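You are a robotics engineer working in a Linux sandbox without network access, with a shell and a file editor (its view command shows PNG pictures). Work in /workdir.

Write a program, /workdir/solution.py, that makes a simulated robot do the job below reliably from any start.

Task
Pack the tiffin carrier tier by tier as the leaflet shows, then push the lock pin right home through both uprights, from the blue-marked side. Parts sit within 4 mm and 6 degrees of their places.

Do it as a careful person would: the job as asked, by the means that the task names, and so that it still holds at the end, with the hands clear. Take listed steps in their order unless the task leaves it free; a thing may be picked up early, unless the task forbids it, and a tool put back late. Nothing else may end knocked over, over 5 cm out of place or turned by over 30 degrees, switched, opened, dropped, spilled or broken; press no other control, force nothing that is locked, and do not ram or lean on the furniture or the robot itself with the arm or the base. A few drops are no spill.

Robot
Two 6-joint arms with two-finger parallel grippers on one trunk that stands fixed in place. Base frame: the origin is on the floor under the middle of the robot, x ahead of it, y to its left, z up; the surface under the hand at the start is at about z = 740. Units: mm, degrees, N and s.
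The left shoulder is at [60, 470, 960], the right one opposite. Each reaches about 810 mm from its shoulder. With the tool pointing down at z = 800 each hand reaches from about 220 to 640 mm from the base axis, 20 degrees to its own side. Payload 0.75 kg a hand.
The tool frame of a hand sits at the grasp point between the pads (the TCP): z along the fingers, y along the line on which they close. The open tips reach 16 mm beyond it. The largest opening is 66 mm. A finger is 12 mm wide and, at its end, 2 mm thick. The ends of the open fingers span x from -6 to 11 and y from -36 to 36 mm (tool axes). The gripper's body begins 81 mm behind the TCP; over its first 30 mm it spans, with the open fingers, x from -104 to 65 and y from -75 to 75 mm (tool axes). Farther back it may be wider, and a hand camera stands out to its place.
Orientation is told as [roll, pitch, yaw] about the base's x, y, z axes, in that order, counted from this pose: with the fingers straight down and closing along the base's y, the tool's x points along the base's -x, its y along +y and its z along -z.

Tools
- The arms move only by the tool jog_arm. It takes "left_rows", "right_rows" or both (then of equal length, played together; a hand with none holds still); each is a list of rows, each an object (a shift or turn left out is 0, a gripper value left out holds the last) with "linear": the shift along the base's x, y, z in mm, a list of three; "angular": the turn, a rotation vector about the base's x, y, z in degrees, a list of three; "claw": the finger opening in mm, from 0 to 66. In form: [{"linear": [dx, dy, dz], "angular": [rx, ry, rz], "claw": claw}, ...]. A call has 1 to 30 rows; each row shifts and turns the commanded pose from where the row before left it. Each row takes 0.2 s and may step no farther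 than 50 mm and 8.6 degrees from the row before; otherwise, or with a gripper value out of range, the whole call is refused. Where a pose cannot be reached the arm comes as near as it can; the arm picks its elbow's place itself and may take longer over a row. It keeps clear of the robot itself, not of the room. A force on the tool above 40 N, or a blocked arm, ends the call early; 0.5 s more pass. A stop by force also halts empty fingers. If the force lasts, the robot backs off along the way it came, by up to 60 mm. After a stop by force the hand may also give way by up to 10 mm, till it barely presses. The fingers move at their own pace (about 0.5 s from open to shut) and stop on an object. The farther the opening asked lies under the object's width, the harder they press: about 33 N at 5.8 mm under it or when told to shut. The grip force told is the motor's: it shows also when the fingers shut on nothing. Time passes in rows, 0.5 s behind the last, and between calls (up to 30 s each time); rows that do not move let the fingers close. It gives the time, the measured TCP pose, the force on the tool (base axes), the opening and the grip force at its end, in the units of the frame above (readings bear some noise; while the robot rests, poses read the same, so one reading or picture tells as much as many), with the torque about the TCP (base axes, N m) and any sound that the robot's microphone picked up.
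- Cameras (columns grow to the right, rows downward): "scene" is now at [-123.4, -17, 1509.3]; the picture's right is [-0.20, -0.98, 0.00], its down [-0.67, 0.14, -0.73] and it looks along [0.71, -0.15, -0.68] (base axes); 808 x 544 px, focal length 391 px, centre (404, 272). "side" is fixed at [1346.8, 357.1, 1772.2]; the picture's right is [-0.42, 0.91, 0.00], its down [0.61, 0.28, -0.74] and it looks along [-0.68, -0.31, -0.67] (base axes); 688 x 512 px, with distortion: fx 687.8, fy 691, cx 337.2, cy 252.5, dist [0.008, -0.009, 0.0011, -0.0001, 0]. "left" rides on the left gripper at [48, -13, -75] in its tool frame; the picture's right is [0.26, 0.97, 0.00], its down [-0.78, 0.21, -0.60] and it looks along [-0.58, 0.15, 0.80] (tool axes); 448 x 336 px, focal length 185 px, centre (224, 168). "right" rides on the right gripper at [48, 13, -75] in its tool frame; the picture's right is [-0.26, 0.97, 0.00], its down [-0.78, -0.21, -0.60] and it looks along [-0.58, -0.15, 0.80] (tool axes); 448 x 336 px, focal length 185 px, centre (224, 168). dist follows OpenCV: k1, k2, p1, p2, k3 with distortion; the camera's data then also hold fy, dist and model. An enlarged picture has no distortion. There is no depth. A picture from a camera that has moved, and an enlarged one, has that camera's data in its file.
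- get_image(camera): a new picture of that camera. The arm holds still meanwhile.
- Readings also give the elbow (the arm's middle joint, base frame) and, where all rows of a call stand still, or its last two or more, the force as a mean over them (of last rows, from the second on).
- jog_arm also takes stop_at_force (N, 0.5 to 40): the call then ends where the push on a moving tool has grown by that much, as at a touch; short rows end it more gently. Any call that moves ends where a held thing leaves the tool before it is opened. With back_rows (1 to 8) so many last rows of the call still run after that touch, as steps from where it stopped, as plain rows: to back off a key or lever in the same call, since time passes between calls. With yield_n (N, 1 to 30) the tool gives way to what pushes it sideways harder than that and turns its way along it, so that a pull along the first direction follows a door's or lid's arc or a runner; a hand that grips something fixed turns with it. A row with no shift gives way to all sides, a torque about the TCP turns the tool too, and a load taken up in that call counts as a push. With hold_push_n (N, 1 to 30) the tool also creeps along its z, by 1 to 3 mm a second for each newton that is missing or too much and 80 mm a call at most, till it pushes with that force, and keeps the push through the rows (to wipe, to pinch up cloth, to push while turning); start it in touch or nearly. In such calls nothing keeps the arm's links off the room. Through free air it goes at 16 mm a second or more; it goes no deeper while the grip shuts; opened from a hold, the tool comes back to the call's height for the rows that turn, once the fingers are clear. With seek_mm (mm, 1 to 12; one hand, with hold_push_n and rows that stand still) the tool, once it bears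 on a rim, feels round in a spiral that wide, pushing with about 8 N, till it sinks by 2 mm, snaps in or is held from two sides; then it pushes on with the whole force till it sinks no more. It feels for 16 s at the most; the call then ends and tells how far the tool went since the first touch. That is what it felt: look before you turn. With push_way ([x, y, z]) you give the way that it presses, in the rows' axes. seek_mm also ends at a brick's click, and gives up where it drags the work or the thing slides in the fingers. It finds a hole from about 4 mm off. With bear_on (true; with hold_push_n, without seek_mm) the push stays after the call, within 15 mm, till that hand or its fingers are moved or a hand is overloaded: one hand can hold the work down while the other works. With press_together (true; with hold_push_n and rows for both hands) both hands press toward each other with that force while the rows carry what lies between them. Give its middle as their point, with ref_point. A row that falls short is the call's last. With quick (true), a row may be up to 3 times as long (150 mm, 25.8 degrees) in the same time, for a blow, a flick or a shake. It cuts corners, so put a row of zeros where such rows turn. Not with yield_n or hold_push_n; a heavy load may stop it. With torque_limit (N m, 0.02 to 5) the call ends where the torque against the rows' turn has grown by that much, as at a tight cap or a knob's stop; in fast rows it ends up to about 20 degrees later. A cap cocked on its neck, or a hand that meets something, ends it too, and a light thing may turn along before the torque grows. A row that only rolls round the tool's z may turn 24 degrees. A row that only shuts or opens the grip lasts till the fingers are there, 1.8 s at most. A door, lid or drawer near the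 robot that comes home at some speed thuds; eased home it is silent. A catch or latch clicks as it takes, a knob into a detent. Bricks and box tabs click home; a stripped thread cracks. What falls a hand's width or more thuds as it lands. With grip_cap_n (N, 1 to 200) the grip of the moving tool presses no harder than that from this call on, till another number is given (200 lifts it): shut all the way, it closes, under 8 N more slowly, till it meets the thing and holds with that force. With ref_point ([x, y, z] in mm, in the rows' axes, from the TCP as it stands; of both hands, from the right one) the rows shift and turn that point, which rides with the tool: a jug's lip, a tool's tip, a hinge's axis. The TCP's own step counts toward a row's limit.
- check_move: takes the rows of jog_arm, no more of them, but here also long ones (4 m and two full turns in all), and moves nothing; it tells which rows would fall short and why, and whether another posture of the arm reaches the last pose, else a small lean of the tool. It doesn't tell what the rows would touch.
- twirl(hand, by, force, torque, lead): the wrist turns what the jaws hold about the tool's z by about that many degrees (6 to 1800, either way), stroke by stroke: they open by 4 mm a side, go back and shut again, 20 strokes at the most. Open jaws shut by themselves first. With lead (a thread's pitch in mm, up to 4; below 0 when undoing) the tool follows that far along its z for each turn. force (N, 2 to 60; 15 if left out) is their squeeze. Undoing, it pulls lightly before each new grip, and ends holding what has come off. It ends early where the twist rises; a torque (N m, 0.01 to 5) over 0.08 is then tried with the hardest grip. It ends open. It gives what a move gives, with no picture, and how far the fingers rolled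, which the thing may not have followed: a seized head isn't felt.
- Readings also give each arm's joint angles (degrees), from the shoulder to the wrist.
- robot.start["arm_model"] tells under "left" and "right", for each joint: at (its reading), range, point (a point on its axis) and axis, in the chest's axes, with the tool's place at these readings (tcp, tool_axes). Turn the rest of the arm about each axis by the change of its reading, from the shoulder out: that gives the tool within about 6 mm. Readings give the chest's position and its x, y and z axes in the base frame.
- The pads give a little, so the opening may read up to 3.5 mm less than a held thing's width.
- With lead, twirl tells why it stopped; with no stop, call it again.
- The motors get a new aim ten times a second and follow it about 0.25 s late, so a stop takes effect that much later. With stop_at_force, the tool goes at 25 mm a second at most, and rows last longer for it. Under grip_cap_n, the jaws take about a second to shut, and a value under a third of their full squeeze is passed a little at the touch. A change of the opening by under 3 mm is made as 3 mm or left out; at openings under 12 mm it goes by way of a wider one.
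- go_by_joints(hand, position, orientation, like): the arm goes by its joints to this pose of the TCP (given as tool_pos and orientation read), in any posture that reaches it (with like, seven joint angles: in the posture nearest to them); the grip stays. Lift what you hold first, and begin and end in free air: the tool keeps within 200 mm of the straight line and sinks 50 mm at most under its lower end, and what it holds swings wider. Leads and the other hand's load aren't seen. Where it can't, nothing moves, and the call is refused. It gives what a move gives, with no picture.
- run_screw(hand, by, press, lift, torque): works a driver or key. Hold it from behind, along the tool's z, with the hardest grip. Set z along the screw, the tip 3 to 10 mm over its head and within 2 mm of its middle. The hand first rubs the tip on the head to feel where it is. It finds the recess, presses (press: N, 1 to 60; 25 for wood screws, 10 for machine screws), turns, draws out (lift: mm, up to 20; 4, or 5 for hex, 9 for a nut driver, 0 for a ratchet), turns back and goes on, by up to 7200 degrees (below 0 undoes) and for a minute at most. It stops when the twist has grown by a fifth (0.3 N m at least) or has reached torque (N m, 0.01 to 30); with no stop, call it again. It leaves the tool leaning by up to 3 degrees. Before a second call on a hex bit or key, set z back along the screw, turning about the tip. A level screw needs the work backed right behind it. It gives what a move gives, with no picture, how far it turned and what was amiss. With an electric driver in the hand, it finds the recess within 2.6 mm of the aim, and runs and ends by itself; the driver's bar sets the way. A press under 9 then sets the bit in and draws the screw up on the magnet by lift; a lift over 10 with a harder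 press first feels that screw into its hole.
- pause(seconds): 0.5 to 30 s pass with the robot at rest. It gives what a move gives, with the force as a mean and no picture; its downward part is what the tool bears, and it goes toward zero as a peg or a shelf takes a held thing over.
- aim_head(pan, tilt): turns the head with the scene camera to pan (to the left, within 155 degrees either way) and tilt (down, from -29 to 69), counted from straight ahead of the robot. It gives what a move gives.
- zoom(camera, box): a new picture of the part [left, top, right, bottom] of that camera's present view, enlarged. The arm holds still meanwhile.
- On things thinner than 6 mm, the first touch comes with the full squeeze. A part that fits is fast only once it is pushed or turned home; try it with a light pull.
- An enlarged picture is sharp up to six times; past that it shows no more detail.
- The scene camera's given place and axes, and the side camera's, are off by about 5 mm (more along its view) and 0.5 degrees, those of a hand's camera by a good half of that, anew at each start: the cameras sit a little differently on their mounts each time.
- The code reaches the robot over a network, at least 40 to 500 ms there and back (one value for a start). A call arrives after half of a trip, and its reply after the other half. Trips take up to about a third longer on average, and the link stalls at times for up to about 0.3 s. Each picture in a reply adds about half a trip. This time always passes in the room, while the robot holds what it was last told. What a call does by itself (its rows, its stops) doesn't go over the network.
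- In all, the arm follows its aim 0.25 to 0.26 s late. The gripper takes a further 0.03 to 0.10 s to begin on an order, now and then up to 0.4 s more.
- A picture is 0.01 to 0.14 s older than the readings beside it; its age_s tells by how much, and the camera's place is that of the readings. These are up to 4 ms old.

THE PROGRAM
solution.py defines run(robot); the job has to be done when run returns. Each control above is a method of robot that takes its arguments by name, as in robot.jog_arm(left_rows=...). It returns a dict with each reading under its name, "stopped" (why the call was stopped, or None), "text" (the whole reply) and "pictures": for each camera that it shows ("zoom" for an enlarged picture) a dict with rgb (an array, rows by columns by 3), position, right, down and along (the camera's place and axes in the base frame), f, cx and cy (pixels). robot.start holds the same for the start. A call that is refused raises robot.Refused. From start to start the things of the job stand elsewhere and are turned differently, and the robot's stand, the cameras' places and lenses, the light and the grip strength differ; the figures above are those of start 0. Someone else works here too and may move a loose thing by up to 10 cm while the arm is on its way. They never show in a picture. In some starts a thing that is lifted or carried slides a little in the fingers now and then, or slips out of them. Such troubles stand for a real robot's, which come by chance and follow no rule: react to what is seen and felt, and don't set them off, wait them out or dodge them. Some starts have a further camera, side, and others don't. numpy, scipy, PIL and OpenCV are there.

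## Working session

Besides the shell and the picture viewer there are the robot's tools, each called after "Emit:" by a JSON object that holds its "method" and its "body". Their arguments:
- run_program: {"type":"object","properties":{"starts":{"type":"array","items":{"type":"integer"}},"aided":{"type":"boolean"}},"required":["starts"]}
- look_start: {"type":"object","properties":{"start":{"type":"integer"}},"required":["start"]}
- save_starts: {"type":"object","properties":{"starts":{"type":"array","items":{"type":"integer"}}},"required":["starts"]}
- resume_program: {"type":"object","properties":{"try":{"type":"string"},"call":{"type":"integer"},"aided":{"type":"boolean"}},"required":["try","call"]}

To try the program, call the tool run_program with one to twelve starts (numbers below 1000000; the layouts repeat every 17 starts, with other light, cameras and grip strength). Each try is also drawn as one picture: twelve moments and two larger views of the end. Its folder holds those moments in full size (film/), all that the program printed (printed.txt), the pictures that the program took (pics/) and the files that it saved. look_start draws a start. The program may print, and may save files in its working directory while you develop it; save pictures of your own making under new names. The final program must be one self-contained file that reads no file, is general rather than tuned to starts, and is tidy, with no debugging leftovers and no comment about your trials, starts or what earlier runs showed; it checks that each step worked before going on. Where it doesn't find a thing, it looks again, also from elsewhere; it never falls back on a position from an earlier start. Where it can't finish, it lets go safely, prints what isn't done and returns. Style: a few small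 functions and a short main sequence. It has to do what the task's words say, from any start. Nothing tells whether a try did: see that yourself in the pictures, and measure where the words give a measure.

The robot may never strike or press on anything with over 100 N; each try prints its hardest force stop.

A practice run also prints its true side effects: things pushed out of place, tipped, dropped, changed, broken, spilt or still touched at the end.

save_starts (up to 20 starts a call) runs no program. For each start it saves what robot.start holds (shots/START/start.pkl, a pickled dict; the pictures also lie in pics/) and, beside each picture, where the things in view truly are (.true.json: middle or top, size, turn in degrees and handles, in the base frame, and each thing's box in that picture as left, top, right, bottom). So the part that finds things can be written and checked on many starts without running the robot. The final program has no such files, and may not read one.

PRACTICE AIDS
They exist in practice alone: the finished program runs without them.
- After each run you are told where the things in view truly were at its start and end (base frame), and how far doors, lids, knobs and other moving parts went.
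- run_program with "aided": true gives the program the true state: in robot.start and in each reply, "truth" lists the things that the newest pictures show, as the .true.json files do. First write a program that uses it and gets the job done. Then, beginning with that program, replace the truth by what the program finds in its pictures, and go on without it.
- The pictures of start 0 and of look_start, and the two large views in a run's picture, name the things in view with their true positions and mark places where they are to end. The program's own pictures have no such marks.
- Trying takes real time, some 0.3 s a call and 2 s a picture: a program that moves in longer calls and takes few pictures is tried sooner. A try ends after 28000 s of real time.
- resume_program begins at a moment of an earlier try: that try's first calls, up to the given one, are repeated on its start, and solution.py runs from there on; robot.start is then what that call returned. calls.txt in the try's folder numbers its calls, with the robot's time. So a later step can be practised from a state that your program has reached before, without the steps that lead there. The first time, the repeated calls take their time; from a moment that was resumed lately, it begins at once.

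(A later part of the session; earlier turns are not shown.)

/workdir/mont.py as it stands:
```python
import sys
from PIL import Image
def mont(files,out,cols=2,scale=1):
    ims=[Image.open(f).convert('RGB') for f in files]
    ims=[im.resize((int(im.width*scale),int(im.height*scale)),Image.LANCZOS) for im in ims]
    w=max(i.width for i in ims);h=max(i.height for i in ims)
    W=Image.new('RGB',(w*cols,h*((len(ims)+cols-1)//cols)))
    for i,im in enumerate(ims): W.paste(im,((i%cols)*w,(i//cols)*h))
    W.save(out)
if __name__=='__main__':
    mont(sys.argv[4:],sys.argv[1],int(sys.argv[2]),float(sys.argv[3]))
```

Emit:
{"method": "run_program", "body": {"starts": [112,113,114,115,116,117,118,119,120,121,122,123], "aided": true}}

```text
start 112: the program ran to its end; ended at 1236 s after 739 calls; force stops 0; side effects: none; picture: runs/040_start112/film.png
truly, at the start (base frame, mm): tiffin frame middle [560.0, -58.0, 829.0], turned 146.0 degrees; green tier middle [376.0, 166.0, 773.0], turned 169.0 degrees; rice box middle [370.0, -151.0, 757.0], turned 177.0 degrees; rice box middle [645.0, -438.0, 762.0], turned -51.0 degrees; yellow tier middle [349.0, 342.0, 773.0], turned 89.0 degrees; chutney pot middle [363.0, 8.0, 757.0], turned -20.0 degrees; chutney pot middle [417.0, -306.0, 766.0], turned 178.0 degrees; chutney pot middle [495.0, -369.0, 766.0], turned 1.0 degrees; chutney pot middle [344.0, -498.0, 757.0], turned 127.0 degrees; red tier middle [554.0, 330.0, 773.0], turned 40.0 degrees; curry box middle [504.0, -251.0, 766.0], turned -90.0 degrees; curry box middle [512.0, -494.0, 762.0], turned 96.0 degrees; tiffin lid middle [540.0, 185.0, 762.0], turned -95.0 degrees; lock pin middle [363.0, -322.0, 761.0], turned 91.0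 degrees; pot board middle [475.0, -320.0, 750.0], turned -90.0 degrees; tier board middle [475.0, 265.0, 744.0], turned -95.0 degrees
truly, at the end (base frame, mm): tiffin frame middle [357.0, -29.0, 829.0], turned -104.0 degrees; green tier middle [358.0, -28.0, 768.0], turned 76.0 degrees; rice box middle [386.0, -35.0, 767.0], turned -105.0 degrees; rice box middle [330.0, -21.0, 767.0], turned 76.0 degrees; yellow tier middle [358.0, -28.0, 811.0], turned -104.0 degrees; chutney pot middle [375.0, -58.0, 810.0], turned -154.0 degrees; chutney pot middle [388.0, -12.0, 810.0], turned -165.0 degrees; chutney pot middle [339.0, 1.0, 810.0], turned 93.0 degrees; red tier middle [358.0, -29.0, 854.0], turned -104.0 degrees; curry box middle [386.0, -36.0, 853.0], turned -104.0 degrees; curry box middle [330.0, -21.0, 853.0], turned 76.0 degrees; tiffin lid middle [358.0, -29.0, 886.0], turned -124.0 degrees; lock pin middle [356.0, -34.0, 903.0], turned -127.0 degrees
84 Looking again: the right arm was stopped: stopped in row 13 (right hand): the held thing left the tool; the commanded pose is now the measured one
329 Looking again: the left arm was stopped: stopped in row 5 (left hand): the held thing left the tool; the commanded pose is now the measured one
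356 Looking again: the left arm was stopped: stopped in row 4 (left hand): the held thing left the tool; the commanded pose is now the measured one
739 The carrier is packed and locked.

start 113: the program ran to its end; ended at 1147 s after 647 calls; force stops 0; side effects: none; picture: runs/040_start113/film.png
truly, at the start (base frame, mm): tiffin frame middle [435.0, 51.0, 829.0], turned 164.0 degrees; green tier middle [351.0, 246.0, 773.0], turned 42.0 degrees; rice box middle [534.0, -201.0, 766.0], turned -90.0 degrees; rice box middle [534.0, -339.0, 766.0], turned -90.0 degrees; yellow tier middle [360.0, 392.0, 773.0], turned -48.0 degrees; chutney pot middle [578.0, -57.0, 757.0], turned -75.0 degrees; chutney pot middle [377.0, -234.0, 766.0], turned -90.0 degrees; chutney pot middle [377.0, -306.0, 766.0], turned -90.0 degrees; chutney pot middle [686.0, -359.0, 757.0], turned -97.0 degrees; red tier middle [506.0, 384.0, 773.0], turned 42.0 degrees; curry box middle [454.0, -201.0, 766.0], turned -90.0 degrees; curry box middle [372.0, -468.0, 757.0], turned 173.0 degrees; tiffin lid middle [497.0, 237.0, 762.0], turned -93.0 degrees; lock pin middle [313.0, -272.0, 761.0], turned 93.0 degrees; pot board middle [425.0, -270.0, 750.0], turned -90.0 degrees; tier board middle [429.0, 315.0, 744.0], turned -93.0 degrees
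truly, at the end (base frame, mm): tiffin frame middle [329.0, -8.0, 829.0], turned -119.0 degrees; green tier middle [327.0, -8.0, 768.0], turned -120.0 degrees; rice box middle [353.0, -23.0, 767.0], turned -120.0 degrees; rice box middle [303.0, 5.0, 767.0], turned 60.0 degrees; yellow tier middle [327.0, -9.0, 811.0], turned -119.0 degrees; chutney pot middle [337.0, -41.0, 810.0], turned 167.0 degrees; chutney pot middle [360.0, 1.0, 810.0], turned -90.0 degrees; chutney pot middle [318.0, 24.0, 810.0], turned -45.0 degrees; chutney pot middle [295.0, -18.0, 810.0], turned 114.0 degrees; red tier middle [328.0, -9.0, 854.0], turned -119.0 degrees; curry box middle [302.0, 7.0, 853.0], turned 61.0 degrees; curry box middle [353.0, -22.0, 853.0], turned -119.0 degrees; tiffin lid middle [329.0, -8.0, 886.0], turned -137.0 degrees; lock pin middle [325.0, -12.0, 903.0], turned -154.0 degrees
352 Looking again: the chutney pot does not go home
647 The carrier is packed and locked.

start 114: the program ran to its end; ended at 1346 s after 679 calls; force stops 0; side effects: none; picture: runs/040_start114/film.png
truly, at the start (base frame, mm): tiffin frame middle [552.0, 115.0, 829.0], turned 178.0 degrees; green tier middle [388.0, 299.0, 773.0], turned -100.0 degrees; rice box middle [417.0, -23.0, 765.0], turned 93.0 degrees; rice box middle [637.0, -304.0, 763.0], turned -22.0 degrees; yellow tier middle [397.0, 548.0, 773.0], turned -86.0 degrees; chutney pot middle [419.0, 120.0, 757.0], turned -89.0 degrees; chutney pot middle [427.0, -134.0, 766.0], turned -90.0 degrees; chutney pot middle [427.0, -206.0, 766.0], turned -90.0 degrees; chutney pot middle [453.0, -389.0, 757.0], turned 29.0 degrees; red tier middle [589.0, 478.0, 773.0], turned 41.0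 degrees; curry box middle [504.0, -101.0, 766.0], turned -90.0 degrees; curry box middle [504.0, -239.0, 766.0], turned -90.0 degrees; tiffin lid middle [578.0, 332.0, 762.0], turned -94.0 degrees; lock pin middle [363.0, -172.0, 761.0], turned 95.0 degrees; pot board middle [475.0, -170.0, 750.0], turned -90.0 degrees; tier board middle [511.0, 411.0, 744.0], turned -94.0 degrees
truly, at the end (base frame, mm): tiffin frame middle [346.0, 44.0, 829.0], turned -120.0 degrees; green tier middle [346.0, 44.0, 768.0], turned -120.0 degrees; rice box middle [321.0, 60.0, 767.0], turned 60.0 degrees; rice box middle [373.0, 30.0, 767.0], turned -121.0 degrees; yellow tier middle [346.0, 44.0, 811.0], turned 61.0 degrees; chutney pot middle [356.0, 12.0, 810.0], turned 2.0 degrees; chutney pot middle [337.0, 77.0, 810.0], turned -44.0 degrees; chutney pot middle [314.0, 35.0, 810.0], turned 91.0 degrees; chutney pot middle [379.0, 53.0, 810.0], turned 58.0 degrees; red tier middle [346.0, 44.0, 854.0], turned -119.0 degrees; curry box middle [372.0, 30.0, 853.0], turned -120.0 degrees; curry box middle [321.0, 59.0, 853.0], turned 60.0 degrees; tiffin lid middle [346.0, 44.0, 886.0], turned -139.0 degrees; lock pin middle [344.0, 39.0, 903.0], turned -148.0 degrees
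679 The carrier is packed and locked.

start 115: the program ran to its end; ended at 1010 s after 534 calls; force stops 0; side effects: none; picture: runs/040_start115/film.png
truly, at the start (base frame, mm): tiffin frame middle [461.0, 28.0, 829.0], turned -63.0 degrees; green tier middle [352.0, 237.0, 773.0], turned 45.0 degrees; rice box middle [566.0, -240.0, 766.0], turned -160.0 degrees; rice box middle [589.0, -359.0, 764.0], turned 176.0 degrees; yellow tier middle [352.0, 383.0, 773.0], turned -45.0 degrees; chutney pot middle [245.0, -249.0, 757.0], turned -11.0 degrees; chutney pot middle [377.0, -234.0, 766.0], turned -90.0 degrees; chutney pot middle [394.0, -312.0, 766.0], turned -180.0 degrees; chutney pot middle [332.0, -140.0, 766.0], turned -22.0 degrees; red tier middle [498.0, 383.0, 773.0], turned 45.0 degrees; curry box middle [454.0, -201.0, 766.0], turned -90.0 degrees; curry box middle [454.0, -339.0, 766.0], turned -90.0 degrees; tiffin lid middle [498.0, 237.0, 762.0], turned -90.0 degrees; lock pin middle [313.0, -272.0, 761.0], turned 92.0 degrees; pot board middle [425.0, -270.0, 750.0], turned -90.0 degrees; tier board middle [425.0, 310.0, 744.0], turned -90.0 degrees
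truly, at the end (base frame, mm): tiffin frame middle [330.0, -20.0, 829.0], turned -104.0 degrees; green tier middle [331.0, -20.0, 768.0], turned -104.0 degrees; rice box middle [359.0, -27.0, 767.0], turned -104.0 degrees; rice box middle [303.0, -13.0, 767.0], turned 75.0 degrees; yellow tier middle [331.0, -20.0, 811.0], turned -104.0 degrees; chutney pot middle [302.0, -38.0, 810.0], turned -23.0 degrees; chutney pot middle [313.0, 9.0, 810.0], turned -13.0 degrees; chutney pot middle [360.0, -3.0, 810.0], turned -163.0 degrees; chutney pot middle [348.0, -50.0, 810.0], turned -155.0 degrees; red tier middle [331.0, -19.0, 854.0], turned -104.0 degrees; curry box middle [303.0, -12.0, 853.0], turned 76.0 degrees; curry box middle [359.0, -26.0, 853.0], turned -104.0 degrees; tiffin lid middle [331.0, -19.0, 886.0], turned -134.0 degrees; lock pin middle [329.0, -25.0, 903.0], turned -73.0 degrees
534 The carrier is packed and locked.

start 116: the program ran to its end; ended at 345 s after 191 calls; force stops 0; side effects: none; picture: runs/040_start116/film.png
truly, at the start (base frame, mm): tiffin frame middle [540.0, 52.0, 829.0], turned 91.0 degrees; green tier middle [399.0, 305.0, 773.0], turned 39.0 degrees; rice box middle [596.0, -146.0, 766.0], turned -90.0 degrees; rice box middle [597.0, -284.0, 766.0], turned -89.0 degrees; yellow tier middle [415.0, 450.0, 773.0], turned -51.0 degrees; chutney pot middle [328.0, 121.0, 757.0], turned -121.0 degrees; chutney pot middle [439.0, -180.0, 766.0], turned -89.0 degrees; chutney pot middle [439.0, -252.0, 766.0], turned -89.0 degrees; chutney pot middle [685.0, -284.0, 757.0], turned -174.0 degrees; red tier middle [560.0, 434.0, 773.0], turned 39.0 degrees; curry box middle [516.0, -147.0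, 766.0], turned -89.0 degrees; curry box middle [392.0, -425.0, 757.0], turned -146.0 degrees; tiffin lid middle [544.0, 289.0, 762.0], turned -96.0 degrees; lock pin middle [375.0, -219.0, 761.0], turned 93.0 degrees; tier board middle [479.0, 370.0, 744.0], turned -96.0 degrees; pot board middle [487.0, -216.0, 750.0], turned -89.0 degrees
truly, at the end (base frame, mm): tiffin frame middle [540.0, 52.0, 829.0], turned 91.0 degrees; green tier middle [399.0, 305.0, 773.0], turned 39.0 degrees; rice box middle [596.0, -146.0, 766.0], turned -90.0 degrees; rice box middle [597.0, -284.0, 766.0], turned -89.0 degrees; yellow tier middle [415.0, 450.0, 773.0], turned -51.0 degrees; chutney pot middle [328.0, 121.0, 757.0], turned -121.0 degrees; chutney pot middle [439.0, -180.0, 766.0], turned -89.0 degrees; chutney pot middle [439.0, -252.0, 766.0], turned -89.0 degrees; chutney pot middle [685.0, -284.0, 757.0], turned -174.0 degrees; red tier middle [560.0, 434.0, 773.0], turned 39.0 degrees; curry box middle [516.0, -147.0, 766.0], turned -89.0 degrees; curry box middle [392.0, -425.0, 757.0], turned -146.0 degrees; tiffin lid middle [544.0, 289.0, 762.0], turned -96.0 degrees; lock pin middle [375.0, -219.0, 761.0], turned 93.0 degrees
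28 Looking again: the frame is not under the hand
50 Looking again: the frame is not under the hand
84 Looking again: the frame is not under the hand
105 Looking again: the frame is not under the hand
126 Looking again: the frame is not under the hand
147 Looking again: the frame is not under the hand
168 Looking again: the frame is not under the hand
189 Looking again: the frame is not under the hand
189 Giving up: packing the green tier did not work out
191 Not packed: green tier, rice box, yellow tier, chutney pot, red tier, curry box, lid, lock pin

start 117: the program ran to its end; ended at 1431 s after 671 calls; force stops 0; side effects: none; picture: runs/040_start117/film.png
truly, at the start (base frame, mm): tiffin frame middle [440.0, 72.0, 829.0], turned 88.0 degrees; green tier middle [333.0, 275.0, 773.0], turned 48.0 degrees; rice box middle [562.0, -82.0, 766.0], turned -173.0 degrees; rice box middle [554.0, -368.0, 765.0], turned 79.0 degrees; yellow tier middle [264.0, 469.0, 773.0], turned -83.0 degrees; chutney pot middle [358.0, -401.0, 757.0], turned 15.0 degrees; chutney pot middle [377.0, -184.0, 766.0], turned -90.0 degrees; chutney pot middle [377.0, -256.0, 766.0], turned -90.0 degrees; chutney pot middle [274.0, -350.0, 763.0], turned 86.0 degrees; red tier middle [470.0, 429.0, 773.0], turned 48.0 degrees; curry box middle [454.0, -151.0, 766.0], turned -90.0 degrees; curry box middle [454.0, -289.0, 766.0], turned -90.0 degrees; tiffin lid middle [479.0, 283.0, 762.0], turned -87.0 degrees; lock pin middle [313.0, -222.0, 761.0], turned 93.0 degrees; tier board middle [402.0, 352.0, 744.0], turned -87.0 degrees; pot board middle [425.0, -220.0, 750.0], turned -90.0 degrees
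truly, at the end (base frame, mm): tiffin frame middle [302.0, 16.0, 829.0], turned -105.0 degrees; green tier middle [302.0, 16.0, 768.0], turned -105.0 degrees; rice box middle [330.0, 9.0, 767.0], turned -105.0 degrees; rice box middle [275.0, 24.0, 767.0], turned 75.0 degrees; yellow tier middle [302.0, 16.0, 811.0], turned 75.0 degrees; chutney pot middle [320.0, -14.0, 810.0], turned -120.0 degrees; chutney pot middle [286.0, 45.0, 810.0], turned -29.0 degrees; chutney pot middle [331.0, 34.0, 810.0], turned -89.0 degrees; chutney pot middle [272.0, -2.0, 810.0], turned 130.0 degrees; red tier middle [302.0, 16.0, 854.0], turned -105.0 degrees; curry box middle [331.0, 8.0, 853.0], turned -105.0 degrees; curry box middle [273.0, 25.0, 853.0], turned 75.0 degrees; tiffin lid middle [302.0, 14.0, 886.0], turned -132.0 degrees; lock pin middle [300.0, 10.0, 903.0], turned -172.0 degrees
141 Looking again: the rice box is not seated
671 The carrier is packed and locked.

start 118: the program ran to its end; ended at 1161 s after 648 calls; force stops 0; side effects: none; picture: runs/040_start118/film.png
truly, at the start (base frame, mm): tiffin frame middle [475.0, -98.0, 829.0], turned 83.0 degrees; green tier middle [373.0, 143.0, 773.0], turned 41.0 degrees; rice box middle [559.0, -283.0, 766.0], turned -47.0 degrees; rice box middle [494.0, -418.0, 766.0], turned -161.0 degrees; yellow tier middle [382.0, 289.0, 773.0], turned -49.0 degrees; chutney pot middle [350.0, -21.0, 757.0], turned 34.0 degrees; chutney pot middle [366.0, -315.0, 766.0], turned -155.0 degrees; chutney pot middle [389.0, -413.0, 766.0], turned 12.0 degrees; chutney pot middle [720.0, -375.0, 757.0], turned 79.0 degrees; red tier middle [528.0, 279.0, 773.0], turned 41.0 degrees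; curry box middle [454.0, -301.0, 766.0], turned -90.0 degrees; curry box middle [609.0, -576.0, 757.0], turned -156.0 degrees; tiffin lid middle [519.0, 133.0, 762.0], turned -94.0 degrees; lock pin middle [313.0, -372.0, 761.0], turned 90.0 degrees; tier board middle [450.0, 211.0, 744.0], turned -94.0 degrees; pot board middle [425.0, -370.0, 750.0], turned -90.0 degrees
truly, at the end (base frame, mm): tiffin frame middle [309.0, -65.0, 829.0], turned -90.0 degrees; green tier middle [309.0, -64.0, 768.0], turned -89.0 degrees; rice box middle [280.0, -66.0, 767.0], turned 91.0 degrees; rice box middle [338.0, -64.0, 767.0], turned -89.0 degrees; yellow tier middle [309.0, -65.0, 811.0], turned -90.0 degrees; chutney pot middle [286.0, -89.0, 810.0], turned 17.0 degrees; chutney pot middle [285.0, -40.0, 810.0], turned -52.0 degrees; chutney pot middle [334.0, -41.0, 810.0], turned 73.0 degrees; chutney pot middle [333.0, -89.0, 810.0], turned 30.0 degrees; red tier middle [309.0, -64.0, 854.0], turned -89.0 degrees; curry box middle [338.0, -63.0, 853.0], turned -89.0 degrees; curry box middle [279.0, -65.0, 853.0], turned 91.0 degrees; tiffin lid middle [309.0, -66.0, 886.0], turned -107.0 degrees; lock pin middle [310.0, -71.0, 903.0], turned -37.0 degrees
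296 Looking again: the right arm was stopped: stopped in row 9 (right hand): the held thing left the tool; the commanded pose is now the measured one
557 Looking again: the left arm was stopped: stopped in row 6 (left hand): the held thing left the tool; the commanded pose is now the measured one
648 The carrier is packed and locked.

start 119: the program ran to its end; ended at 1079 s after 606 calls; force stops 0; side effects: none; picture: runs/040_start119/film.png
truly, at the start (base frame, mm): tiffin frame middle [528.0, -103.0, 829.0], turned -121.0 degrees; green tier middle [397.0, 118.0, 773.0], turned 47.0 degrees; rice box middle [398.0, -572.0, 757.0], turned -169.0 degrees; rice box middle [584.0, -439.0, 766.0], turned -90.0 degrees; yellow tier middle [392.0, 264.0, 773.0], turned -43.0 degrees; chutney pot middle [352.0, -58.0, 757.0], turned 2.0 degrees; chutney pot middle [429.0, -345.0, 766.0], turned 83.0 degrees; chutney pot middle [427.0, -406.0, 766.0], turned -90.0 degrees; chutney pot middle [354.0, -163.0, 757.0], turned -118.0 degrees; red tier middle [538.0, 269.0, 773.0], turned 47.0 degrees; curry box middle [548.0, -328.0, 766.0], turned 169.0 degrees; curry box middle [504.0, -439.0, 766.0], turned -90.0 degrees; tiffin lid middle [609.0, 77.0, 762.0], turned -172.0 degrees; lock pin middle [363.0, -372.0, 761.0], turned 93.0 degrees; tier board middle [468.0, 194.0, 744.0], turned -88.0 degrees; pot board middle [475.0, -370.0, 750.0], turned -90.0 degrees
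truly, at the end (base frame, mm): tiffin frame middle [356.0, -32.0, 829.0], turned -90.0 degrees; green tier middle [356.0, -32.0, 768.0], turned -90.0 degrees; rice box middle [385.0, -32.0, 767.0], turned -90.0 degrees; rice box middle [326.0, -33.0, 767.0], turned 90.0 degrees; yellow tier middle [356.0, -32.0, 811.0], turned -90.0 degrees; chutney pot middle [332.0, -8.0, 810.0], turned 109.0 degrees; chutney pot middle [381.0, -8.0, 810.0], turned 129.0 degrees; chutney pot middle [379.0, -56.0, 810.0], turned -151.0 degrees; chutney pot middle [331.0, -57.0, 810.0], turned -45.0 degrees; red tier middle [357.0, -32.0, 854.0], turned -90.0 degrees; curry box middle [328.0, -31.0, 853.0], turned 90.0 degrees; curry box middle [386.0, -31.0, 853.0], turned -90.0 degrees; tiffin lid middle [356.0, -32.0, 886.0], turned -174.0 degrees; lock pin middle [356.0, -38.0, 903.0], turned -155.0 degrees
564 Looking again: the lock pin cannot be lined up
606 The carrier is packed and locked.

start 120: the program ran to its end; ended at 1185 s after 689 calls; force stops 0; side effects: none; picture: runs/040_start120/film.png
truly, at the start (base frame, mm): tiffin frame middle [535.0, 14.0, 829.0], turned -37.0 degrees; green tier middle [461.0, 228.0, 773.0], turned 48.0 degrees; rice box middle [667.0, -165.0, 766.0], turned 72.0 degrees; rice box middle [675.0, -396.0, 764.0], turned -34.0 degrees; yellow tier middle [455.0, 373.0, 773.0], turned -42.0 degrees; chutney pot middle [525.0, -484.0, 757.0], turned -173.0 degrees; chutney pot middle [477.0, -234.0, 766.0], turned -90.0 degrees; chutney pot middle [477.0, -306.0, 766.0], turned -90.0 degrees; chutney pot middle [677.0, -289.0, 763.0], turned 92.0 degrees; red tier middle [600.0, 380.0, 773.0], turned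 48.0 degrees; curry box middle [554.0, -201.0, 766.0], turned -90.0 degrees; curry box middle [554.0, -339.0, 766.0], turned -90.0 degrees; tiffin lid middle [607.0, 234.0, 762.0], turned -87.0 degrees; lock pin middle [413.0, -272.0, 761.0], turned 91.0 degrees; pot board middle [525.0, -270.0, 750.0], turned -90.0 degrees
truly, at the end (base frame, mm): tiffin frame middle [407.0, -39.0, 829.0], turned -91.0 degrees; green tier middle [408.0, -40.0, 768.0], turned -91.0 degrees; rice box middle [437.0, -42.0, 767.0], turned -92.0 degrees; rice box middle [379.0, -39.0, 767.0], turned 89.0 degrees; yellow tier middle [408.0, -39.0, 811.0], turned -90.0 degrees; chutney pot middle [384.0, -14.0, 810.0], turned -52.0 degrees; chutney pot middle [431.0, -15.0, 810.0], turned -60.0 degrees; chutney pot middle [432.0, -63.0, 810.0], turned 180.0 degrees; chutney pot middle [384.0, -63.0, 810.0], turned -121.0 degrees; red tier middle [407.0, -40.0, 854.0], turned -91.0 degrees; curry box middle [437.0, -39.0, 853.0], turned -90.0 degrees; curry box middle [378.0, -39.0, 853.0], turned 89.0 degrees; tiffin lid middle [407.0, -39.0, 886.0], turned -118.0 degrees; lock pin middle [408.0, -45.0, 903.0], turned -119.0 degrees
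689 The carrier is packed and locked.

start 121: the program ran to its end; ended at 1166 s after 603 calls; force stops 0; side effects: none; picture: runs/040_start121/film.png
truly, at the start (base frame, mm): tiffin frame middle [487.0, -76.0, 829.0], turned -170.0 degrees; green tier middle [419.0, 157.0, 773.0], turned 161.0 degrees; rice box middle [580.0, -254.0, 766.0], turned -87.0 degrees; rice box middle [651.0, -510.0, 757.0], turned 26.0 degrees; yellow tier middle [397.0, 417.0, 770.0], turned 0.0 degrees; chutney pot middle [349.0, -90.0, 757.0], turned -45.0 degrees; chutney pot middle [425.0, -297.0, 766.0], turned -87.0 degrees; chutney pot middle [429.0, -368.0, 766.0], turned -87.0 degrees; chutney pot middle [623.0, -147.0, 757.0], turned 97.0 degrees; red tier middle [624.0, 279.0, 772.0], turned 173.0 degrees; curry box middle [500.0, -259.0, 766.0], turned -87.0 degrees; curry box middle [395.0, -506.0, 761.0], turned -155.0 degrees; tiffin lid middle [590.0, 140.0, 762.0], turned -90.0 degrees; lock pin middle [363.0, -338.0, 761.0], turned 95.0 degrees; pot board middle [475.0, -330.0, 750.0], turned -87.0 degrees; tier board middle [471.0, 234.0, 744.0], turned -97.0 degrees
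truly, at the end (base frame, mm): tiffin frame middle [352.0, -36.0, 829.0], turned -121.0 degrees; green tier middle [351.0, -36.0, 768.0], turned -121.0 degrees; rice box middle [376.0, -52.0, 767.0], turned -122.0 degrees; rice box middle [326.0, -21.0, 767.0], turned 58.0 degrees; yellow tier middle [351.0, -36.0, 811.0], turned -121.0 degrees; chutney pot middle [319.0, -44.0, 810.0], turned 28.0 degrees; chutney pot middle [385.0, -28.0, 810.0], turned -71.0 degrees; chutney pot middle [343.0, -3.0, 810.0], turned -12.0 degrees; chutney pot middle [359.0, -70.0, 810.0], turned -9.0 degrees; red tier middle [352.0, -37.0, 854.0], turned 58.0 degrees; curry box middle [327.0, -21.0, 853.0], turned 58.0 degrees; curry box middle [377.0, -53.0, 853.0], turned -122.0 degrees; tiffin lid middle [353.0, -37.0, 886.0], turned -121.0 degrees; lock pin middle [348.0, -40.0, 903.0], turned -157.0 degrees
603 The carrier is packed and locked.

start 122: the program ran to its end; ended at 1146 s after 638 calls; force stops 0; side effects: none; picture: runs/040_start122/film.png
truly, at the start (base frame, mm): tiffin frame middle [490.0, -77.0, 829.0], turned 11.0 degrees; green tier middle [452.0, 177.0, 773.0], turned 47.0 degrees; rice box middle [634.0, -54.0, 757.0], turned 85.0 degrees; rice box middle [655.0, -413.0, 762.0], turned -174.0 degrees; yellow tier middle [446.0, 323.0, 773.0], turned -43.0 degrees; chutney pot middle [631.0, -324.0, 762.0], turned -22.0 degrees; chutney pot middle [427.0, -284.0, 766.0], turned -90.0 degrees; chutney pot middle [440.0, -344.0, 766.0], turned -2.0 degrees; chutney pot middle [665.0, -219.0, 757.0], turned 62.0 degrees; red tier middle [592.0, 329.0, 773.0], turned 47.0 degrees; curry box middle [504.0, -251.0, 766.0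], turned -90.0 degrees; curry box middle [464.0, -516.0, 757.0], turned -28.0 degrees; tiffin lid middle [598.0, 182.0, 762.0], turned -88.0 degrees; lock pin middle [363.0, -322.0, 761.0], turned 91.0 degrees; pot board middle [475.0, -320.0, 750.0], turned -90.0 degrees; tier board middle [522.0, 253.0, 744.0], turned -88.0 degrees
truly, at the end (base frame, mm): tiffin frame middle [358.0, -57.0, 829.0], turned -89.0 degrees; green tier middle [359.0, -56.0, 768.0], turned -89.0 degrees; rice box middle [388.0, -56.0, 767.0], turned -89.0 degrees; rice box middle [330.0, -55.0, 767.0], turned 90.0 degrees; yellow tier middle [358.0, -57.0, 811.0], turned -89.0 degrees; chutney pot middle [383.0, -80.0, 810.0], turned -80.0 degrees; chutney pot middle [381.0, -32.0, 810.0], turned -74.0 degrees; chutney pot middle [335.0, -33.0, 810.0], turned 90.0 degrees; chutney pot middle [335.0, -83.0, 810.0], turned -41.0 degrees; red tier middle [357.0, -57.0, 854.0], turned -89.0 degrees; curry box middle [388.0, -57.0, 853.0], turned -89.0 degrees; curry box middle [328.0, -58.0, 853.0], turned 91.0 degrees; tiffin lid middle [358.0, -57.0, 886.0], turned -132.0 degrees; lock pin middle [358.0, -63.0, 903.0], turned -53.0 degrees
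638 The carrier is packed and locked.

start 123: the program ran to its end; ended at 1194 s after 704 calls; force stops 0; side effects: none; picture: runs/040_start123/film.png
truly, at the start (base frame, mm): tiffin frame middle [405.0, 74.0, 829.0], turned -103.0 degrees; green tier middle [304.0, 262.0, 772.0], turned -85.0 degrees; rice box middle [581.0, 95.0, 757.0], turned 94.0 degrees; rice box middle [531.0, -347.0, 761.0], turned -123.0 degrees; yellow tier middle [352.0, 483.0, 773.0], turned -45.0 degrees; chutney pot middle [283.0, 15.0, 757.0], turned -102.0 degrees; chutney pot middle [367.0, -111.0, 766.0], turned -137.0 degrees; chutney pot middle [399.0, -209.0, 766.0], turned 36.0 degrees; chutney pot middle [666.0, -265.0, 757.0], turned 12.0 degrees; red tier middle [498.0, 483.0, 773.0], turned 45.0 degrees; curry box middle [454.0, -101.0, 766.0], turned -90.0 degrees; curry box middle [370.0, -391.0, 757.0], turned -166.0 degrees; tiffin lid middle [498.0, 337.0, 762.0], turned -90.0 degrees; lock pin middle [313.0, -172.0, 761.0], turned 92.0 degrees; pot board middle [425.0, -170.0, 750.0], turned -90.0 degrees; tier board middle [425.0, 410.0, 744.0], turned -90.0 degrees
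truly, at the end (base frame, mm): tiffin frame middle [300.0, 44.0, 829.0], turned -102.0 degrees; green tier middle [301.0, 44.0, 768.0], turned -102.0 degrees; rice box middle [330.0, 37.0, 767.0], turned -102.0 degrees; rice box middle [273.0, 50.0, 767.0], turned 78.0 degrees; yellow tier middle [300.0, 44.0, 811.0], turned -102.0 degrees; chutney pot middle [319.0, 15.0, 810.0], turned -115.0 degrees; chutney pot middle [329.0, 61.0, 810.0], turned -134.0 degrees; chutney pot middle [282.0, 72.0, 810.0], turned 114.0 degrees; chutney pot middle [273.0, 25.0, 810.0], turned -59.0 degrees; red tier middle [301.0, 43.0, 854.0], turned -102.0 degrees; curry box middle [329.0, 38.0, 853.0], turned -101.0 degrees; curry box middle [272.0, 50.0, 853.0], turned 78.0 degrees; tiffin lid middle [300.0, 43.0, 886.0], turned -131.0 degrees; lock pin middle [298.0, 38.0, 903.0], turned -123.0 degrees; tier board middle [425.0, 410.0, 744.0], turned -90.0 degrees
83 Looking again: the left arm was stopped: stopped in row 6 (left hand): the held thing left the tool; the commanded pose is now the measured one
704 The carrier is packed and locked.
```

```bash
cd /workdir && cut -c1-210 runs/040_start116/log.txt | head -120
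```

```text
  4    2 REGROUP
  4    2 PARK
  4    2   tight 0
  6   11  move left 35 to [ 210.1  598.4 1088.7] miss [ 0.1 -1.6 -1.3] [ 0.1 -0.1  0.3] q [ 41. -37. 117.  -0.  89.   1.] F [3.7, 2.5, 2.3] o 66.0
  6   11 PARK
  6   11   tight 0
  8   21  move right 43 to [ 209.7 -598.8 1088.6] miss [-0.3  1.2 -1.4] [ 0.2 -0.  -0.2] q [-41. -37. 117.  -0.  90.  -1.] F [3.3, -2.3, 4.0] o 66.0
 10   21    find scene frame [557.5  52.3 740. ] x1 True sc 0.77 0.77 0.77 n 432 d [ 3.1  3.4  8.   1.4 -0.  -4.7] err [12.4  0.1  2.1] h-1.4 l1.1/0
 11   21    find scene green tier [432.9 323.  745. ] x1 True sc 0.84 0.84 0.84 n 295 d [ 15.9  -1.7  13.7  -0.1 -12.1  -1.6] err [14.8  3.8 -2.8] h-0.6 l0.0/0
 12   21    find scene yellow tier [436.  464.1 745. ] x1 True sc 0.80 0.80 0.80 n 343 d [ 0.4  5.9  7.6 -0.1  0.1  1.6] err [15.1  4.4 -2.9] h-0.5 l0.0/0
 13   21    find scene red tier [586.3 444.  745. ] x1 True sc 0.84 0.84 0.84 n 281 d [-6.7  0.3  5.7  0.  -0.  -1.6] err [16.2  3.7 -3.1] h-0.5 l0.0/0
 14   21    find scene lid [559.4 290.2 745. ] x1 True sc 0.89 0.89 0.89 n 155 d [ 2.2 -0.   2.4 -7.7 -8.  -0. ] err [16.3  2.9 -3.6] h0.0 l0.0/0
 15   21    find scene curry box [ 394.4 -416.5  745. ] x1 True sc 0.84 0.84 0.84 n 172 d [-11.7   5.7  -2.4   0.1   0.2  14.6] err [5.1 3.4 4.6] h-0.1 l0.0/0
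 16   21    find scene curry box [ 524.  -149.1  745. ] x1 True sc 0.82 0.82 0.82 n 173 d [-1.2 -6.5  6.1 -7.3 -0.5  0.9] err [11.6  0.4 -2.9] h-0.9 l0.0/0
 17   21    find scene rice box [ 606.5 -145.9  745. ] x1 True sc 0.70 0.70 0.70 n 169 d [-0.9 -4.5  4.7  0.1 -0.1 -0.1] err [11.9 -0.1 -3.1] h-0.1 l0.0/0
 18   21    find scene rice box [ 606.5 -284.8  745. ] x1 True sc 0.70 0.70 0.70 n 172 d [-10.3  -6.8   5.7   0.2  -0.3  18.4] err [10.4 -0.  -2.7] h-0.9 l0.0/0
 19   21    find scene chutney pot [ 449.  -179.4  745. ] x1 True sc 0.71 0.71 0.71 n 139 d [ 2.1 -0.7 -2.7  0.  -0.   0. ] err [12.1 -0.1 -4.4] h0.0 l0.0/0
 20   21    find scene chutney pot [334.3 121.8 745. ] x1 True sc 0.81 0.81 0.81 n 137 d [  7.8  -9.   -7.2 -23.7   0.1  -0. ] err [8.9 1.4 3.2] h0.0 l0.0/0
 21   21    find scene chutney pot [ 684.3 -280.8  745. ] x1 True sc 0.62 0.62 0.62 n 139 d [  6.4 -10.1 -16.6  -7.8  15.1  -0.1] err [5.4 0.8 3.1] h0.0 l0.0/0
 22   21    find scene chutney pot [ 449.1 -251.3  745. ] x1 True sc 0.72 0.72 0.72 n 140 d [ 2.2 -1.  -2.8 -0.  -0.1  0. ] err [12.3 -1.  -4.5] h0.0 l0.0/0
 23   21    find scene lock pin [ 383. -296.  745.] x1 True sc 0.75 0.74 0.74 n 142 d [ 1.4 -2.3 -2.1 -0.  -3.5  3. ] err [11.5  0.1 -4. ] h-3.1 l0.0/90
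 23   21 SURVEY missing [] fences 1668
 23   21   choose frame 383 ('47.1', 'frame', 'left', 'lean 30', 3, array([551.2,  53. , 738.6]), array([382.,   6., 740.]), '-15', 'table 43.0') 
 23   21 PLAN ('47.1', 'frame', 'left', 'lean 30', 3, array([551.2,  53. , 738.6]), array([382.,   6., 740.]), '-15', 'table 43.0') cpu 1
 23   21 PICK frame
 23   21 PARK
 23   21   tight 0
 25   66  move left 36 to [531.5 120.1 969.5] miss [ 0.8 -1.2 -1. ] [-0.2 -0.  -0.3] q [-43.  33.  65.  24.  61. -51.] F [-8.4, 8.8, -2.3] o 66.0
 26   67  claw 19 18.6
 27   67    fingers True sc 0.89 n 74 d [ 3.  -1.7 -3.8 -0.1  0.   0.1] 
 28   67    left/frame False sc 0.40 0.40 0.39 n 140 d [-3.9  2.9  1.  -0.4 -0.9  1.7] err [10.   0.7 -0.9] h-1.4 l0.8/0
 28   67 PRINT Looking again: the frame is not under the hand
 28   67 REGROUP
 28   67 PARK
 28   67   tight 0
 30   79  move left 40 to [ 208.7  598.9 1088.6] miss [-1.3 -1.1 -1.4] [-0.3 -0.   0.1] q [ 41. -37. 118.   0.  90.   1.] F [3.8, 1.7, 3.9] o 18.6
 30   79 PARK
 31   79    scene/green tier True sc 0.84 n 295 d [-3.4  0.5  4.1 -0.   0.1 -0. ] err [13.6  3.  -2.8] h-0.6 l0.0/0
 32   79    scene/yellow tier True sc 0.78 n 345 d [-0.   4.   4.2  0.  -0.   0. ] err [14.3  3.7 -2.6] h-0.5 l0.0/0
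 33   79    scene/red tier True sc 0.84 n 282 d [-3.9  0.5  3.5  0.1  0.1 -0. ] err [15.2  3.1 -2.9] h-0.5 l0.0/0
 34   79    scene/lid True sc 0.89 n 155 d [-1.1 -0.4  1.1  0.2  0.  -0. ] err [15.6  2.8 -3.7] h0.0 l0.1/0
 35   79    scene/curry box True sc 0.82 n 173 d [-0.8  2.6 -3.1  0.1  0.2  0.1] err [4.8 3.7 3.9] h-0.1 l0.0/0
 36   79    scene/curry box True sc 0.81 n 174 d [-0.8 -3.6  4.3  0.3 -0.1 -0.1] err [10.7  0.7 -2.2] h-0.9 l0.1/0
 37   79    scene/rice box True sc 0.73 n 171 d [-0.9 -4.5  4.7  0.2 -0.1 -0. ] err [10.9  0.1 -2.3] h-0.1 l0.0/0
 38   79    scene/rice box True sc 0.71 n 174 d [-2.5 -6.3  6.5 -0.  -0.1 -0. ] err [ 9.2  0.2 -1.6] h-0.9 l0.0/0
 39   79    scene/chutney pot True sc 0.73 n 139 d [ 1.3 -0.4 -1.6 -0.  -0.1 -0. ] err [12.1 -0.3 -4.6] h0.0 l0.0/0
 40   79    scene/chutney pot True sc 0.81 n 138 d [ 4.7  1.2 -7.7 -0.   0.  -0. ] err [9.6 1.7 1.9] h0.0 l0.0/0
 41   79    scene/chutney pot True sc 0.61 n 135 d [ 8.  -2.8 -7.5  0.1  0.   0. ] err [6.4 0.5 1.7] h0.0 l0.0/0
 42   79    scene/chutney pot True sc 0.69 n 140 d [ 1.  -0.4 -1.3  0.1 -0.  -0. ] err [12.5 -0.9 -4.8] h0.0 l0.0/0
 43   79    scene/lock pin True sc 0.65 n 142 d [0.4 1.1 1.  0.  0.2 0.1] err [11.   0.4 -3.8] h-3.0 l0.0/90
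 45   79    find scene frame [550.9  52.6 740. ] x1 True sc 0.75 0.75 0.74 n 430 d [ 0.  -0.2 -0.2 -0.  -0.  -0. ] err [9.8 0.7 0.5] h-1.4 l0.0/0
 45   79 SURVEY missing [] fences 1659
 45   79   choose frame 396 ('38.7', 'frame', 'right', 'lean 45', 3, array([549.9,  52.8, 740. ]), array([430.,  -6., 740.]), '-165', 'table 27.5') 
 45   79 PLAN ('38.7', 'frame', 'right', 'lean 45', 3, array([549.9,  52.8, 740. ]), array([430.,  -6., 740.]), '-165', 'table 27.5') cpu 1
 45   79 PICK frame
 45   79 PARK
 45   79   tight 0
 47  101  move right 41 to [520.8 -16.5 962. ] miss [ 1.6 -0.4 -1. ] [0.1 0.5 0. ] q [  55.   46.   49.  -41.   62. -112.] F [-9.0, -11.9, -0.1] o 66.0
 48  102  claw 19 18.6
 49  102    fingers True sc 0.92 n 74 d [-4.9  0.8  9.6  0.1 -0.  -0.2] 
 50  102    right/frame False sc 0.52 0.43 0.43 n 243 d [-6.5 10.  16.1 -1.9  0.3  5.1] err [9.8 0.7 0.5] h-1.4 l0.0/0
 50  102 PRINT Looking again: the frame is not under the hand
 50  102 REGROUP
 50  102 PARK
 50  102 PARK
 50  102   tight 0
 52  115  move right 45 to [ 209.7 -599.2 1090.4] miss [-0.3  0.8  0.4] [-0.4  0.1  0. ] q [-41. -37. 117.   1.  90.  -1.] F [1.8, -0.7, 2.2] o 18.6
 53  115    scene/green tier True sc 0.84 n 295 d [-2.6  0.4  3.1 -0.   0.1 -0. ] err [13.2  2.6 -2.6] h-0.5 l0.1/0
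 54  115    scene/yellow tier True sc 0.79 n 346 d [-0.   2.9  3.   0.  -0.1  0. ] err [13.9  3.3 -2.4] h-0.5 l0.0/0
 55  115    scene/red tier True sc 0.84 n 282 d [-3.   0.3  2.8  0.1  0.1  0. ] err [14.7  2.8 -2.7] h-0.5 l0.1/0
 56  115    scene/lid True sc 0.89 n 155 d [-0.7 -0.3  0.7  0.2  0.1 -0. ] err [15.4  2.7 -3.7] h0.0 l0.1/0
 57  115    scene/curry box True sc 0.82 n 173 d [-0.7  2.4 -2.7  0.1  0.1  0.1] err [5.  3.5 3.4] h-0.1 l0.0/0
 58  115    scene/curry box True sc 0.81 n 174 d [-0.6 -2.7  3.3  0.2 -0.1 -0.1] err [10.2  0.8 -1.8] h-0.9 l0.1/0
 59  115    scene/rice box True sc 0.72 n 172 d [-0.7 -3.6  3.8  0.2 -0.1 -0.1] err [10.2  0.2 -1.7] h-0.1 l0.1/0
 60  115    scene/rice box True sc 0.71 n 174 d [-2.1 -5.2  5.4 -0.  -0.1 -0. ] err [ 8.4  0.5 -0.8] h-0.8 l0.0/0
 61  115    scene/chutney pot True sc 0.73 n 139 d [ 0.8 -0.2 -1.  -0.  -0.   0. ] err [12.1 -0.3 -4.7] h0.0 l0.0/0
 62  115    scene/chutney pot True sc 0.81 n 138 d [ 3.8  1.  -6.3 -0.   0.   0. ] err [10.2  1.9  1. ] h0.0 l0.0/0
 63  115    scene/chutney pot True sc 0.61 n 135 d [ 6.9 -2.4 -6.5  0.   0.   0. ] err [7.3 0.2 0.7] h0.0 l0.0/0
 64  115    scene/chutney pot True sc 0.69 n 140 d [ 1.1 -0.5 -1.4  0.1 -0.  -0. ] err [12.7 -0.9 -5.1] h0.0 l0.0/0
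 65  115    scene/lock pin True sc 0.73 n 142 d [0.3 0.6 0.6 0.  0.2 0.1] err [10.7  0.5 -3.7] h-2.9 l0.0/90
 67  115    find scene frame [550.4  52.5 740. ] x1 True sc 0.76 0.76 0.75 n 425 d [ 2.3  2.5 -0.4 -6.6  0.6 22.4] err [7.  0.5 0.4] h-2.9 l1.3/0
 67  115 SURVEY missing [] fences 1659
 67  115   choose frame 399 ('21.7', 'frame', 'left', 'lean 45', 3, array([549. ,  52.8, 740. ]), array([358.,   6., 740.]), '-75', 'table 4.5') 
 67  115 PLAN ('21.7', 'frame', 'left', 'lean 45', 3, array([549. ,  52.8, 740. ]), array([358.,   6., 740.]), '-75', 'table 4.5') cpu 1
 67  115 PICK frame
 67  115 PARK
 67  115   tight 0
 69  138  move left 44 to [513.9 -14.6 962.4] miss [ 1.4  1.3 -0. ] [-0.2  0.4  0.1] q [-57.  51.  40.  41.  65. 115.] F [-10.0, 18.0, -2.1] o 18.6
 70  139  claw 19 18.6
 71  139    left/frame True sc 0.72 n 45 d [20.5 33.1 -1.9  2.4 -3.2  1.6] err [2.3 0.5 4.4] h-2.9 l1.4/0
 72  142  move left 8 to [524.6 -13.1 926.9] miss [ 1.3  3.2 -2.7] [ 0.3 -0.1 -0. ] q [-57.  53.  43.  42.  66. 113.] F [1.5, -0.8, 4.4] o 18.6
 73  144  move left 3 to [523.6 -15.8 927.6] miss [ 0.3  0.4 -1.9] [ 0.4 -0.2  0.1] q [-58.  54.  41.  41.  67. 114.] F [-9.6, 15.7, -1.0] o 18.6
 74  144    left/frame True sc 0.65 0.32 n 45 d [-9.  -7.1  9.3 -5.   2.2 -9.7] err [-5.5 -1.9  6. ] h-14.9 l1.9/0
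 75  147  move left 7 to [519.2 -14.8 898.3] miss [ 5.   1.5 -0.2] [ 0.3  0.1 -0.3] q [-56.  46.  63.  49.  46. 108.] F [8.7, -14.9, -3.7] o 18.6
 76  149  move left 3 to [514.9 -17.7 898.5] miss [ 0.4 -1.1 -0.1] [ 0.1  0.1 -0.1] q [-57.  46.  63.  49.  46. 108.] F [8.0, -13.3, -2.7] o 18.6
 77  149    left/frame True sc 0.59 0.54 0.28 n 62 d [ 8.3  4.7  5.6 -0.7  0.  -5.5] err [-10.4   5.9   5.6] h-20.5 l2.1/0
 78  151  move left 5 to [505.3  -6.5 898.4] miss [ 2.5 -0.   0.4] [ 0.4  0.3 -0.2] q [-56.  40.  73.  51.  39. 109.] F [7.8, -12.3, -3.5] o 18.6
 79  153  move left 1 to [503.1  -5.5 896.7] miss [ 0.2  1.2 -1.3] [-0.  -0.4  0.2] q [-56.  40.  73.  50.  39. 110.] F [3.4, -5.9, -4.8] o 18.6
 80  154  move left 1 to [504.7  -7.5 901.5] miss [ 1.9 -0.9  3.5] [-0.   0.4 -0.3] q [-56.  40.  73.  51.  39. 110.] F [1.5, -1.1, -5.0] o 18.6
 81  156  move left 3 to [503.   -6.7 897.2] miss [ 0.1 -0.  -0.8] [-0.2  0.3  0.1] q [-56.  40.  73.  51.  38. 109.] F [7.7, -11.2, -2.9] o 18.6
 82  157  claw 0 0.0
 83  158  claw 19 18.9
 84  158    left/frame False sc 0.49 0.38 0.32 n 108 d [ 15.4 -13.2 -29.7   0.8  -1.5 -10. ] err [-10.4   5.9   5.6] h-20.5 l2.1/0
 84  158 PRINT Looking again: the frame is not under the hand
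 84  158 REGROUP
 84  158 PARK
 84  158   tight 0
 86  171  move left 51 to [ 210.8  596.5 1091.3] miss [ 0.2 -3.1  0.8] [0.8 0.1 1. ] q [ 44. -38. 118.  -0.  93.   4.] F [3.1, 2.2, 3.1] o 18.9
 86  171 PARK
 87  171    scene/green tier True sc 0.83 n 295 d [-2.2  0.3  2.6 -0.   0.1 -0. ] err [ 9.9  4.3 -2.6] h-0.4 l0.1/0
 88  171    scene/yellow tier True sc 0.79 n 346 d [-0.   2.5  2.6  0.  -0.1  0. ] err [10.3  4.9 -2.3] h-0.4 l0.0/0
 89  171    scene/red tier True sc 0.85 n 282 d [-2.7  0.3  2.5  0.   0.  -0. ] err [11.2  4.8 -2.7] h-0.4 l0.1/0
 90  171    scene/lid True sc 0.89 n 155 d [-0.6 -0.3  0.7  0.1  0.  -0. ] err [12.3  4.8 -3.9] h0.0 l0.1/0
 91  171    scene/curry box True sc 0.82 n 173 d [-0.6  1.9 -2.2  0.1  0.1  0.1] err [3.4 5.2 2.9] h0.0 l0.1/0
 92  171    scene/curry box True sc 0.81 n 174 d [-0.5 -2.3  2.8  0.2 -0.1 -0.1] err [ 7.6  2.9 -1.7] h-0.8 l0.1/0
 93  171    scene/rice box True sc 0.72 n 172 d [-0.6 -3.2  3.4  0.2 -0.1 -0. ] err [ 7.6  2.4 -1.6] h0.0 l0.1/0
 94  171    scene/rice box True sc 0.71 n 174 d [-1.9 -4.7  4.8 -0.  -0.1 -0. ] err [ 5.8  2.9 -0.5] h-0.7 l0.0/0
 95  171    scene/chutney pot True sc 0.73 n 139 d [ 1.1 -0.3 -1.3 -0.  -0.1  0. ] err [10.1  1.5 -5.1] h0.0 l0.0/0
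 96  171    scene/chutney pot True sc 0.81 n 138 d [ 3.3  0.9 -5.5 -0.  -0.  -0. ] err [7.8 3.7 0. ] h0.0 l0.0/0
 97  171    scene/chutney pot True sc 0.62 n 135 d [ 5.6 -1.9 -5.3 -0.   0.1  0. ] err [ 6.2  2.3 -0.3] h0.0 l0.0/0
```

```bash
cd /workdir && grep -n "frame\|PRINT" runs/040_start116/log.txt | sed -n 30,120p | cut -c1-200; D=runs/040_start116; python3 mont.py /tmp/m.png 3 1 $D/o0028.jpg $D/o0050.jpg $D/o0071.jpg $D/o0074.jpg $D/o0077.jpg $D/o0084.jpg $D/o0105.jpg $D/o0126.jpg $D/o0010.jpg
```

```text
155:122  208 PLAN ('13.8', 'frame', 'left', 'lean 45', 3, array([546.9,  54.8, 740. ]), array([358.,   6., 740.]), '-75', 'table 4.0') cpu 1
156:122  208 PICK frame
161:126  232    left/frame False sc 0.31 0.25 0.24 n 120 d [ 11.7   5.7   1.6  -1.3  -1.3 -16.7] err [6.9 2.7 0.5] h-1.3 l0.0/0
162:126  232 PRINT Looking again: the frame is not under the hand
181:143  245    find scene frame [547.4  54.7 740. ] x1 True sc 0.76 0.76 0.76 n 456 d [ 0.3 -0.5 -0.5  0.9  0.1  0.6] err [4.4 2.6 0.4] h-2.5 l1.2/0
183:143  245   choose frame 383 ('12.7', 'frame', 'left', 'lean 45', 3, array([546.2,  54.9, 739.9]), array([358.,   6., 740.]), '-75', 'table 4.0') 
184:143  245 PLAN ('12.7', 'frame', 'left', 'lean 45', 3, array([546.2,  54.9, 739.9]), array([358.,   6., 740.]), '-75', 'table 4.0') cpu 1
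185:143  245 PICK frame
190:147  268    left/frame False sc 0.32 0.29 0.23 n 134 d [ 10.5  -1.5 -12.1   0.8  -1.4  -9.4] err [4.4 2.6 0.4] h-2.5 l1.2/0
191:147  268 PRINT Looking again: the frame is not under the hand
210:164  280    find scene frame [547.4  54.6 740. ] x1 True sc 0.75 0.75 0.75 n 425 d [ 0.1 -4.5 -1.8  2.  -0.  -4.7] err [6.8 2.8 0.5] h-1.3 l0.0/0
212:164  280   choose frame 381 ('13.8', 'frame', 'left', 'lean 45', 3, array([546.8,  54.8, 740. ]), array([358.,   6., 740.]), '-75', 'table 4.0') 
213:164  280 PLAN ('13.8', 'frame', 'left', 'lean 45', 3, array([546.8,  54.8, 740. ]), array([358.,   6., 740.]), '-75', 'table 4.0') cpu 1
214:164  280 PICK frame
219:168  301    left/frame False sc 0.29 0.27 0.25 n 127 d [ 9.8  2.  -2.4  0.7 -1.3 -9.6] err [6.8 2.8 0.5] h-1.3 l0.0/0
220:168  301 PRINT Looking again: the frame is not under the hand
239:185  313    find scene frame [547.4  54.6 740. ] x1 True sc 0.75 0.74 0.74 n 456 d [-0.   1.1 -0.4 -9.5 -1.9 15.4] err [6.9 2.8 0.5] h-1.2 l0.0/0
241:185  313   choose frame 382 ('13.8', 'frame', 'left', 'lean 45', 3, array([546.9,  54.8, 740. ]), array([358.,   6., 740.]), '-75', 'table 4.0') 
242:185  313 PLAN ('13.8', 'frame', 'left', 'lean 45', 3, array([546.9,  54.8, 740. ]), array([358.,   6., 740.]), '-75', 'table 4.0') cpu 0
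243:185  313 PICK frame
248:189  333    left/frame False sc 0.26 0.26 0.24 n 116 d [ 12.3   1.5  -3.6  -0.6  -0.9 -14. ] err [6.9 2.8 0.5] h-1.2 l0.0/0
249:189  333 PRINT Looking again: the frame is not under the hand
250:189  333 PRINT Giving up: packing the green tier did not work out
255:191  345 PRINT Not packed: green tier, rice box, yellow tier, chutney pot, red tier, curry box, lid, lock pin
```

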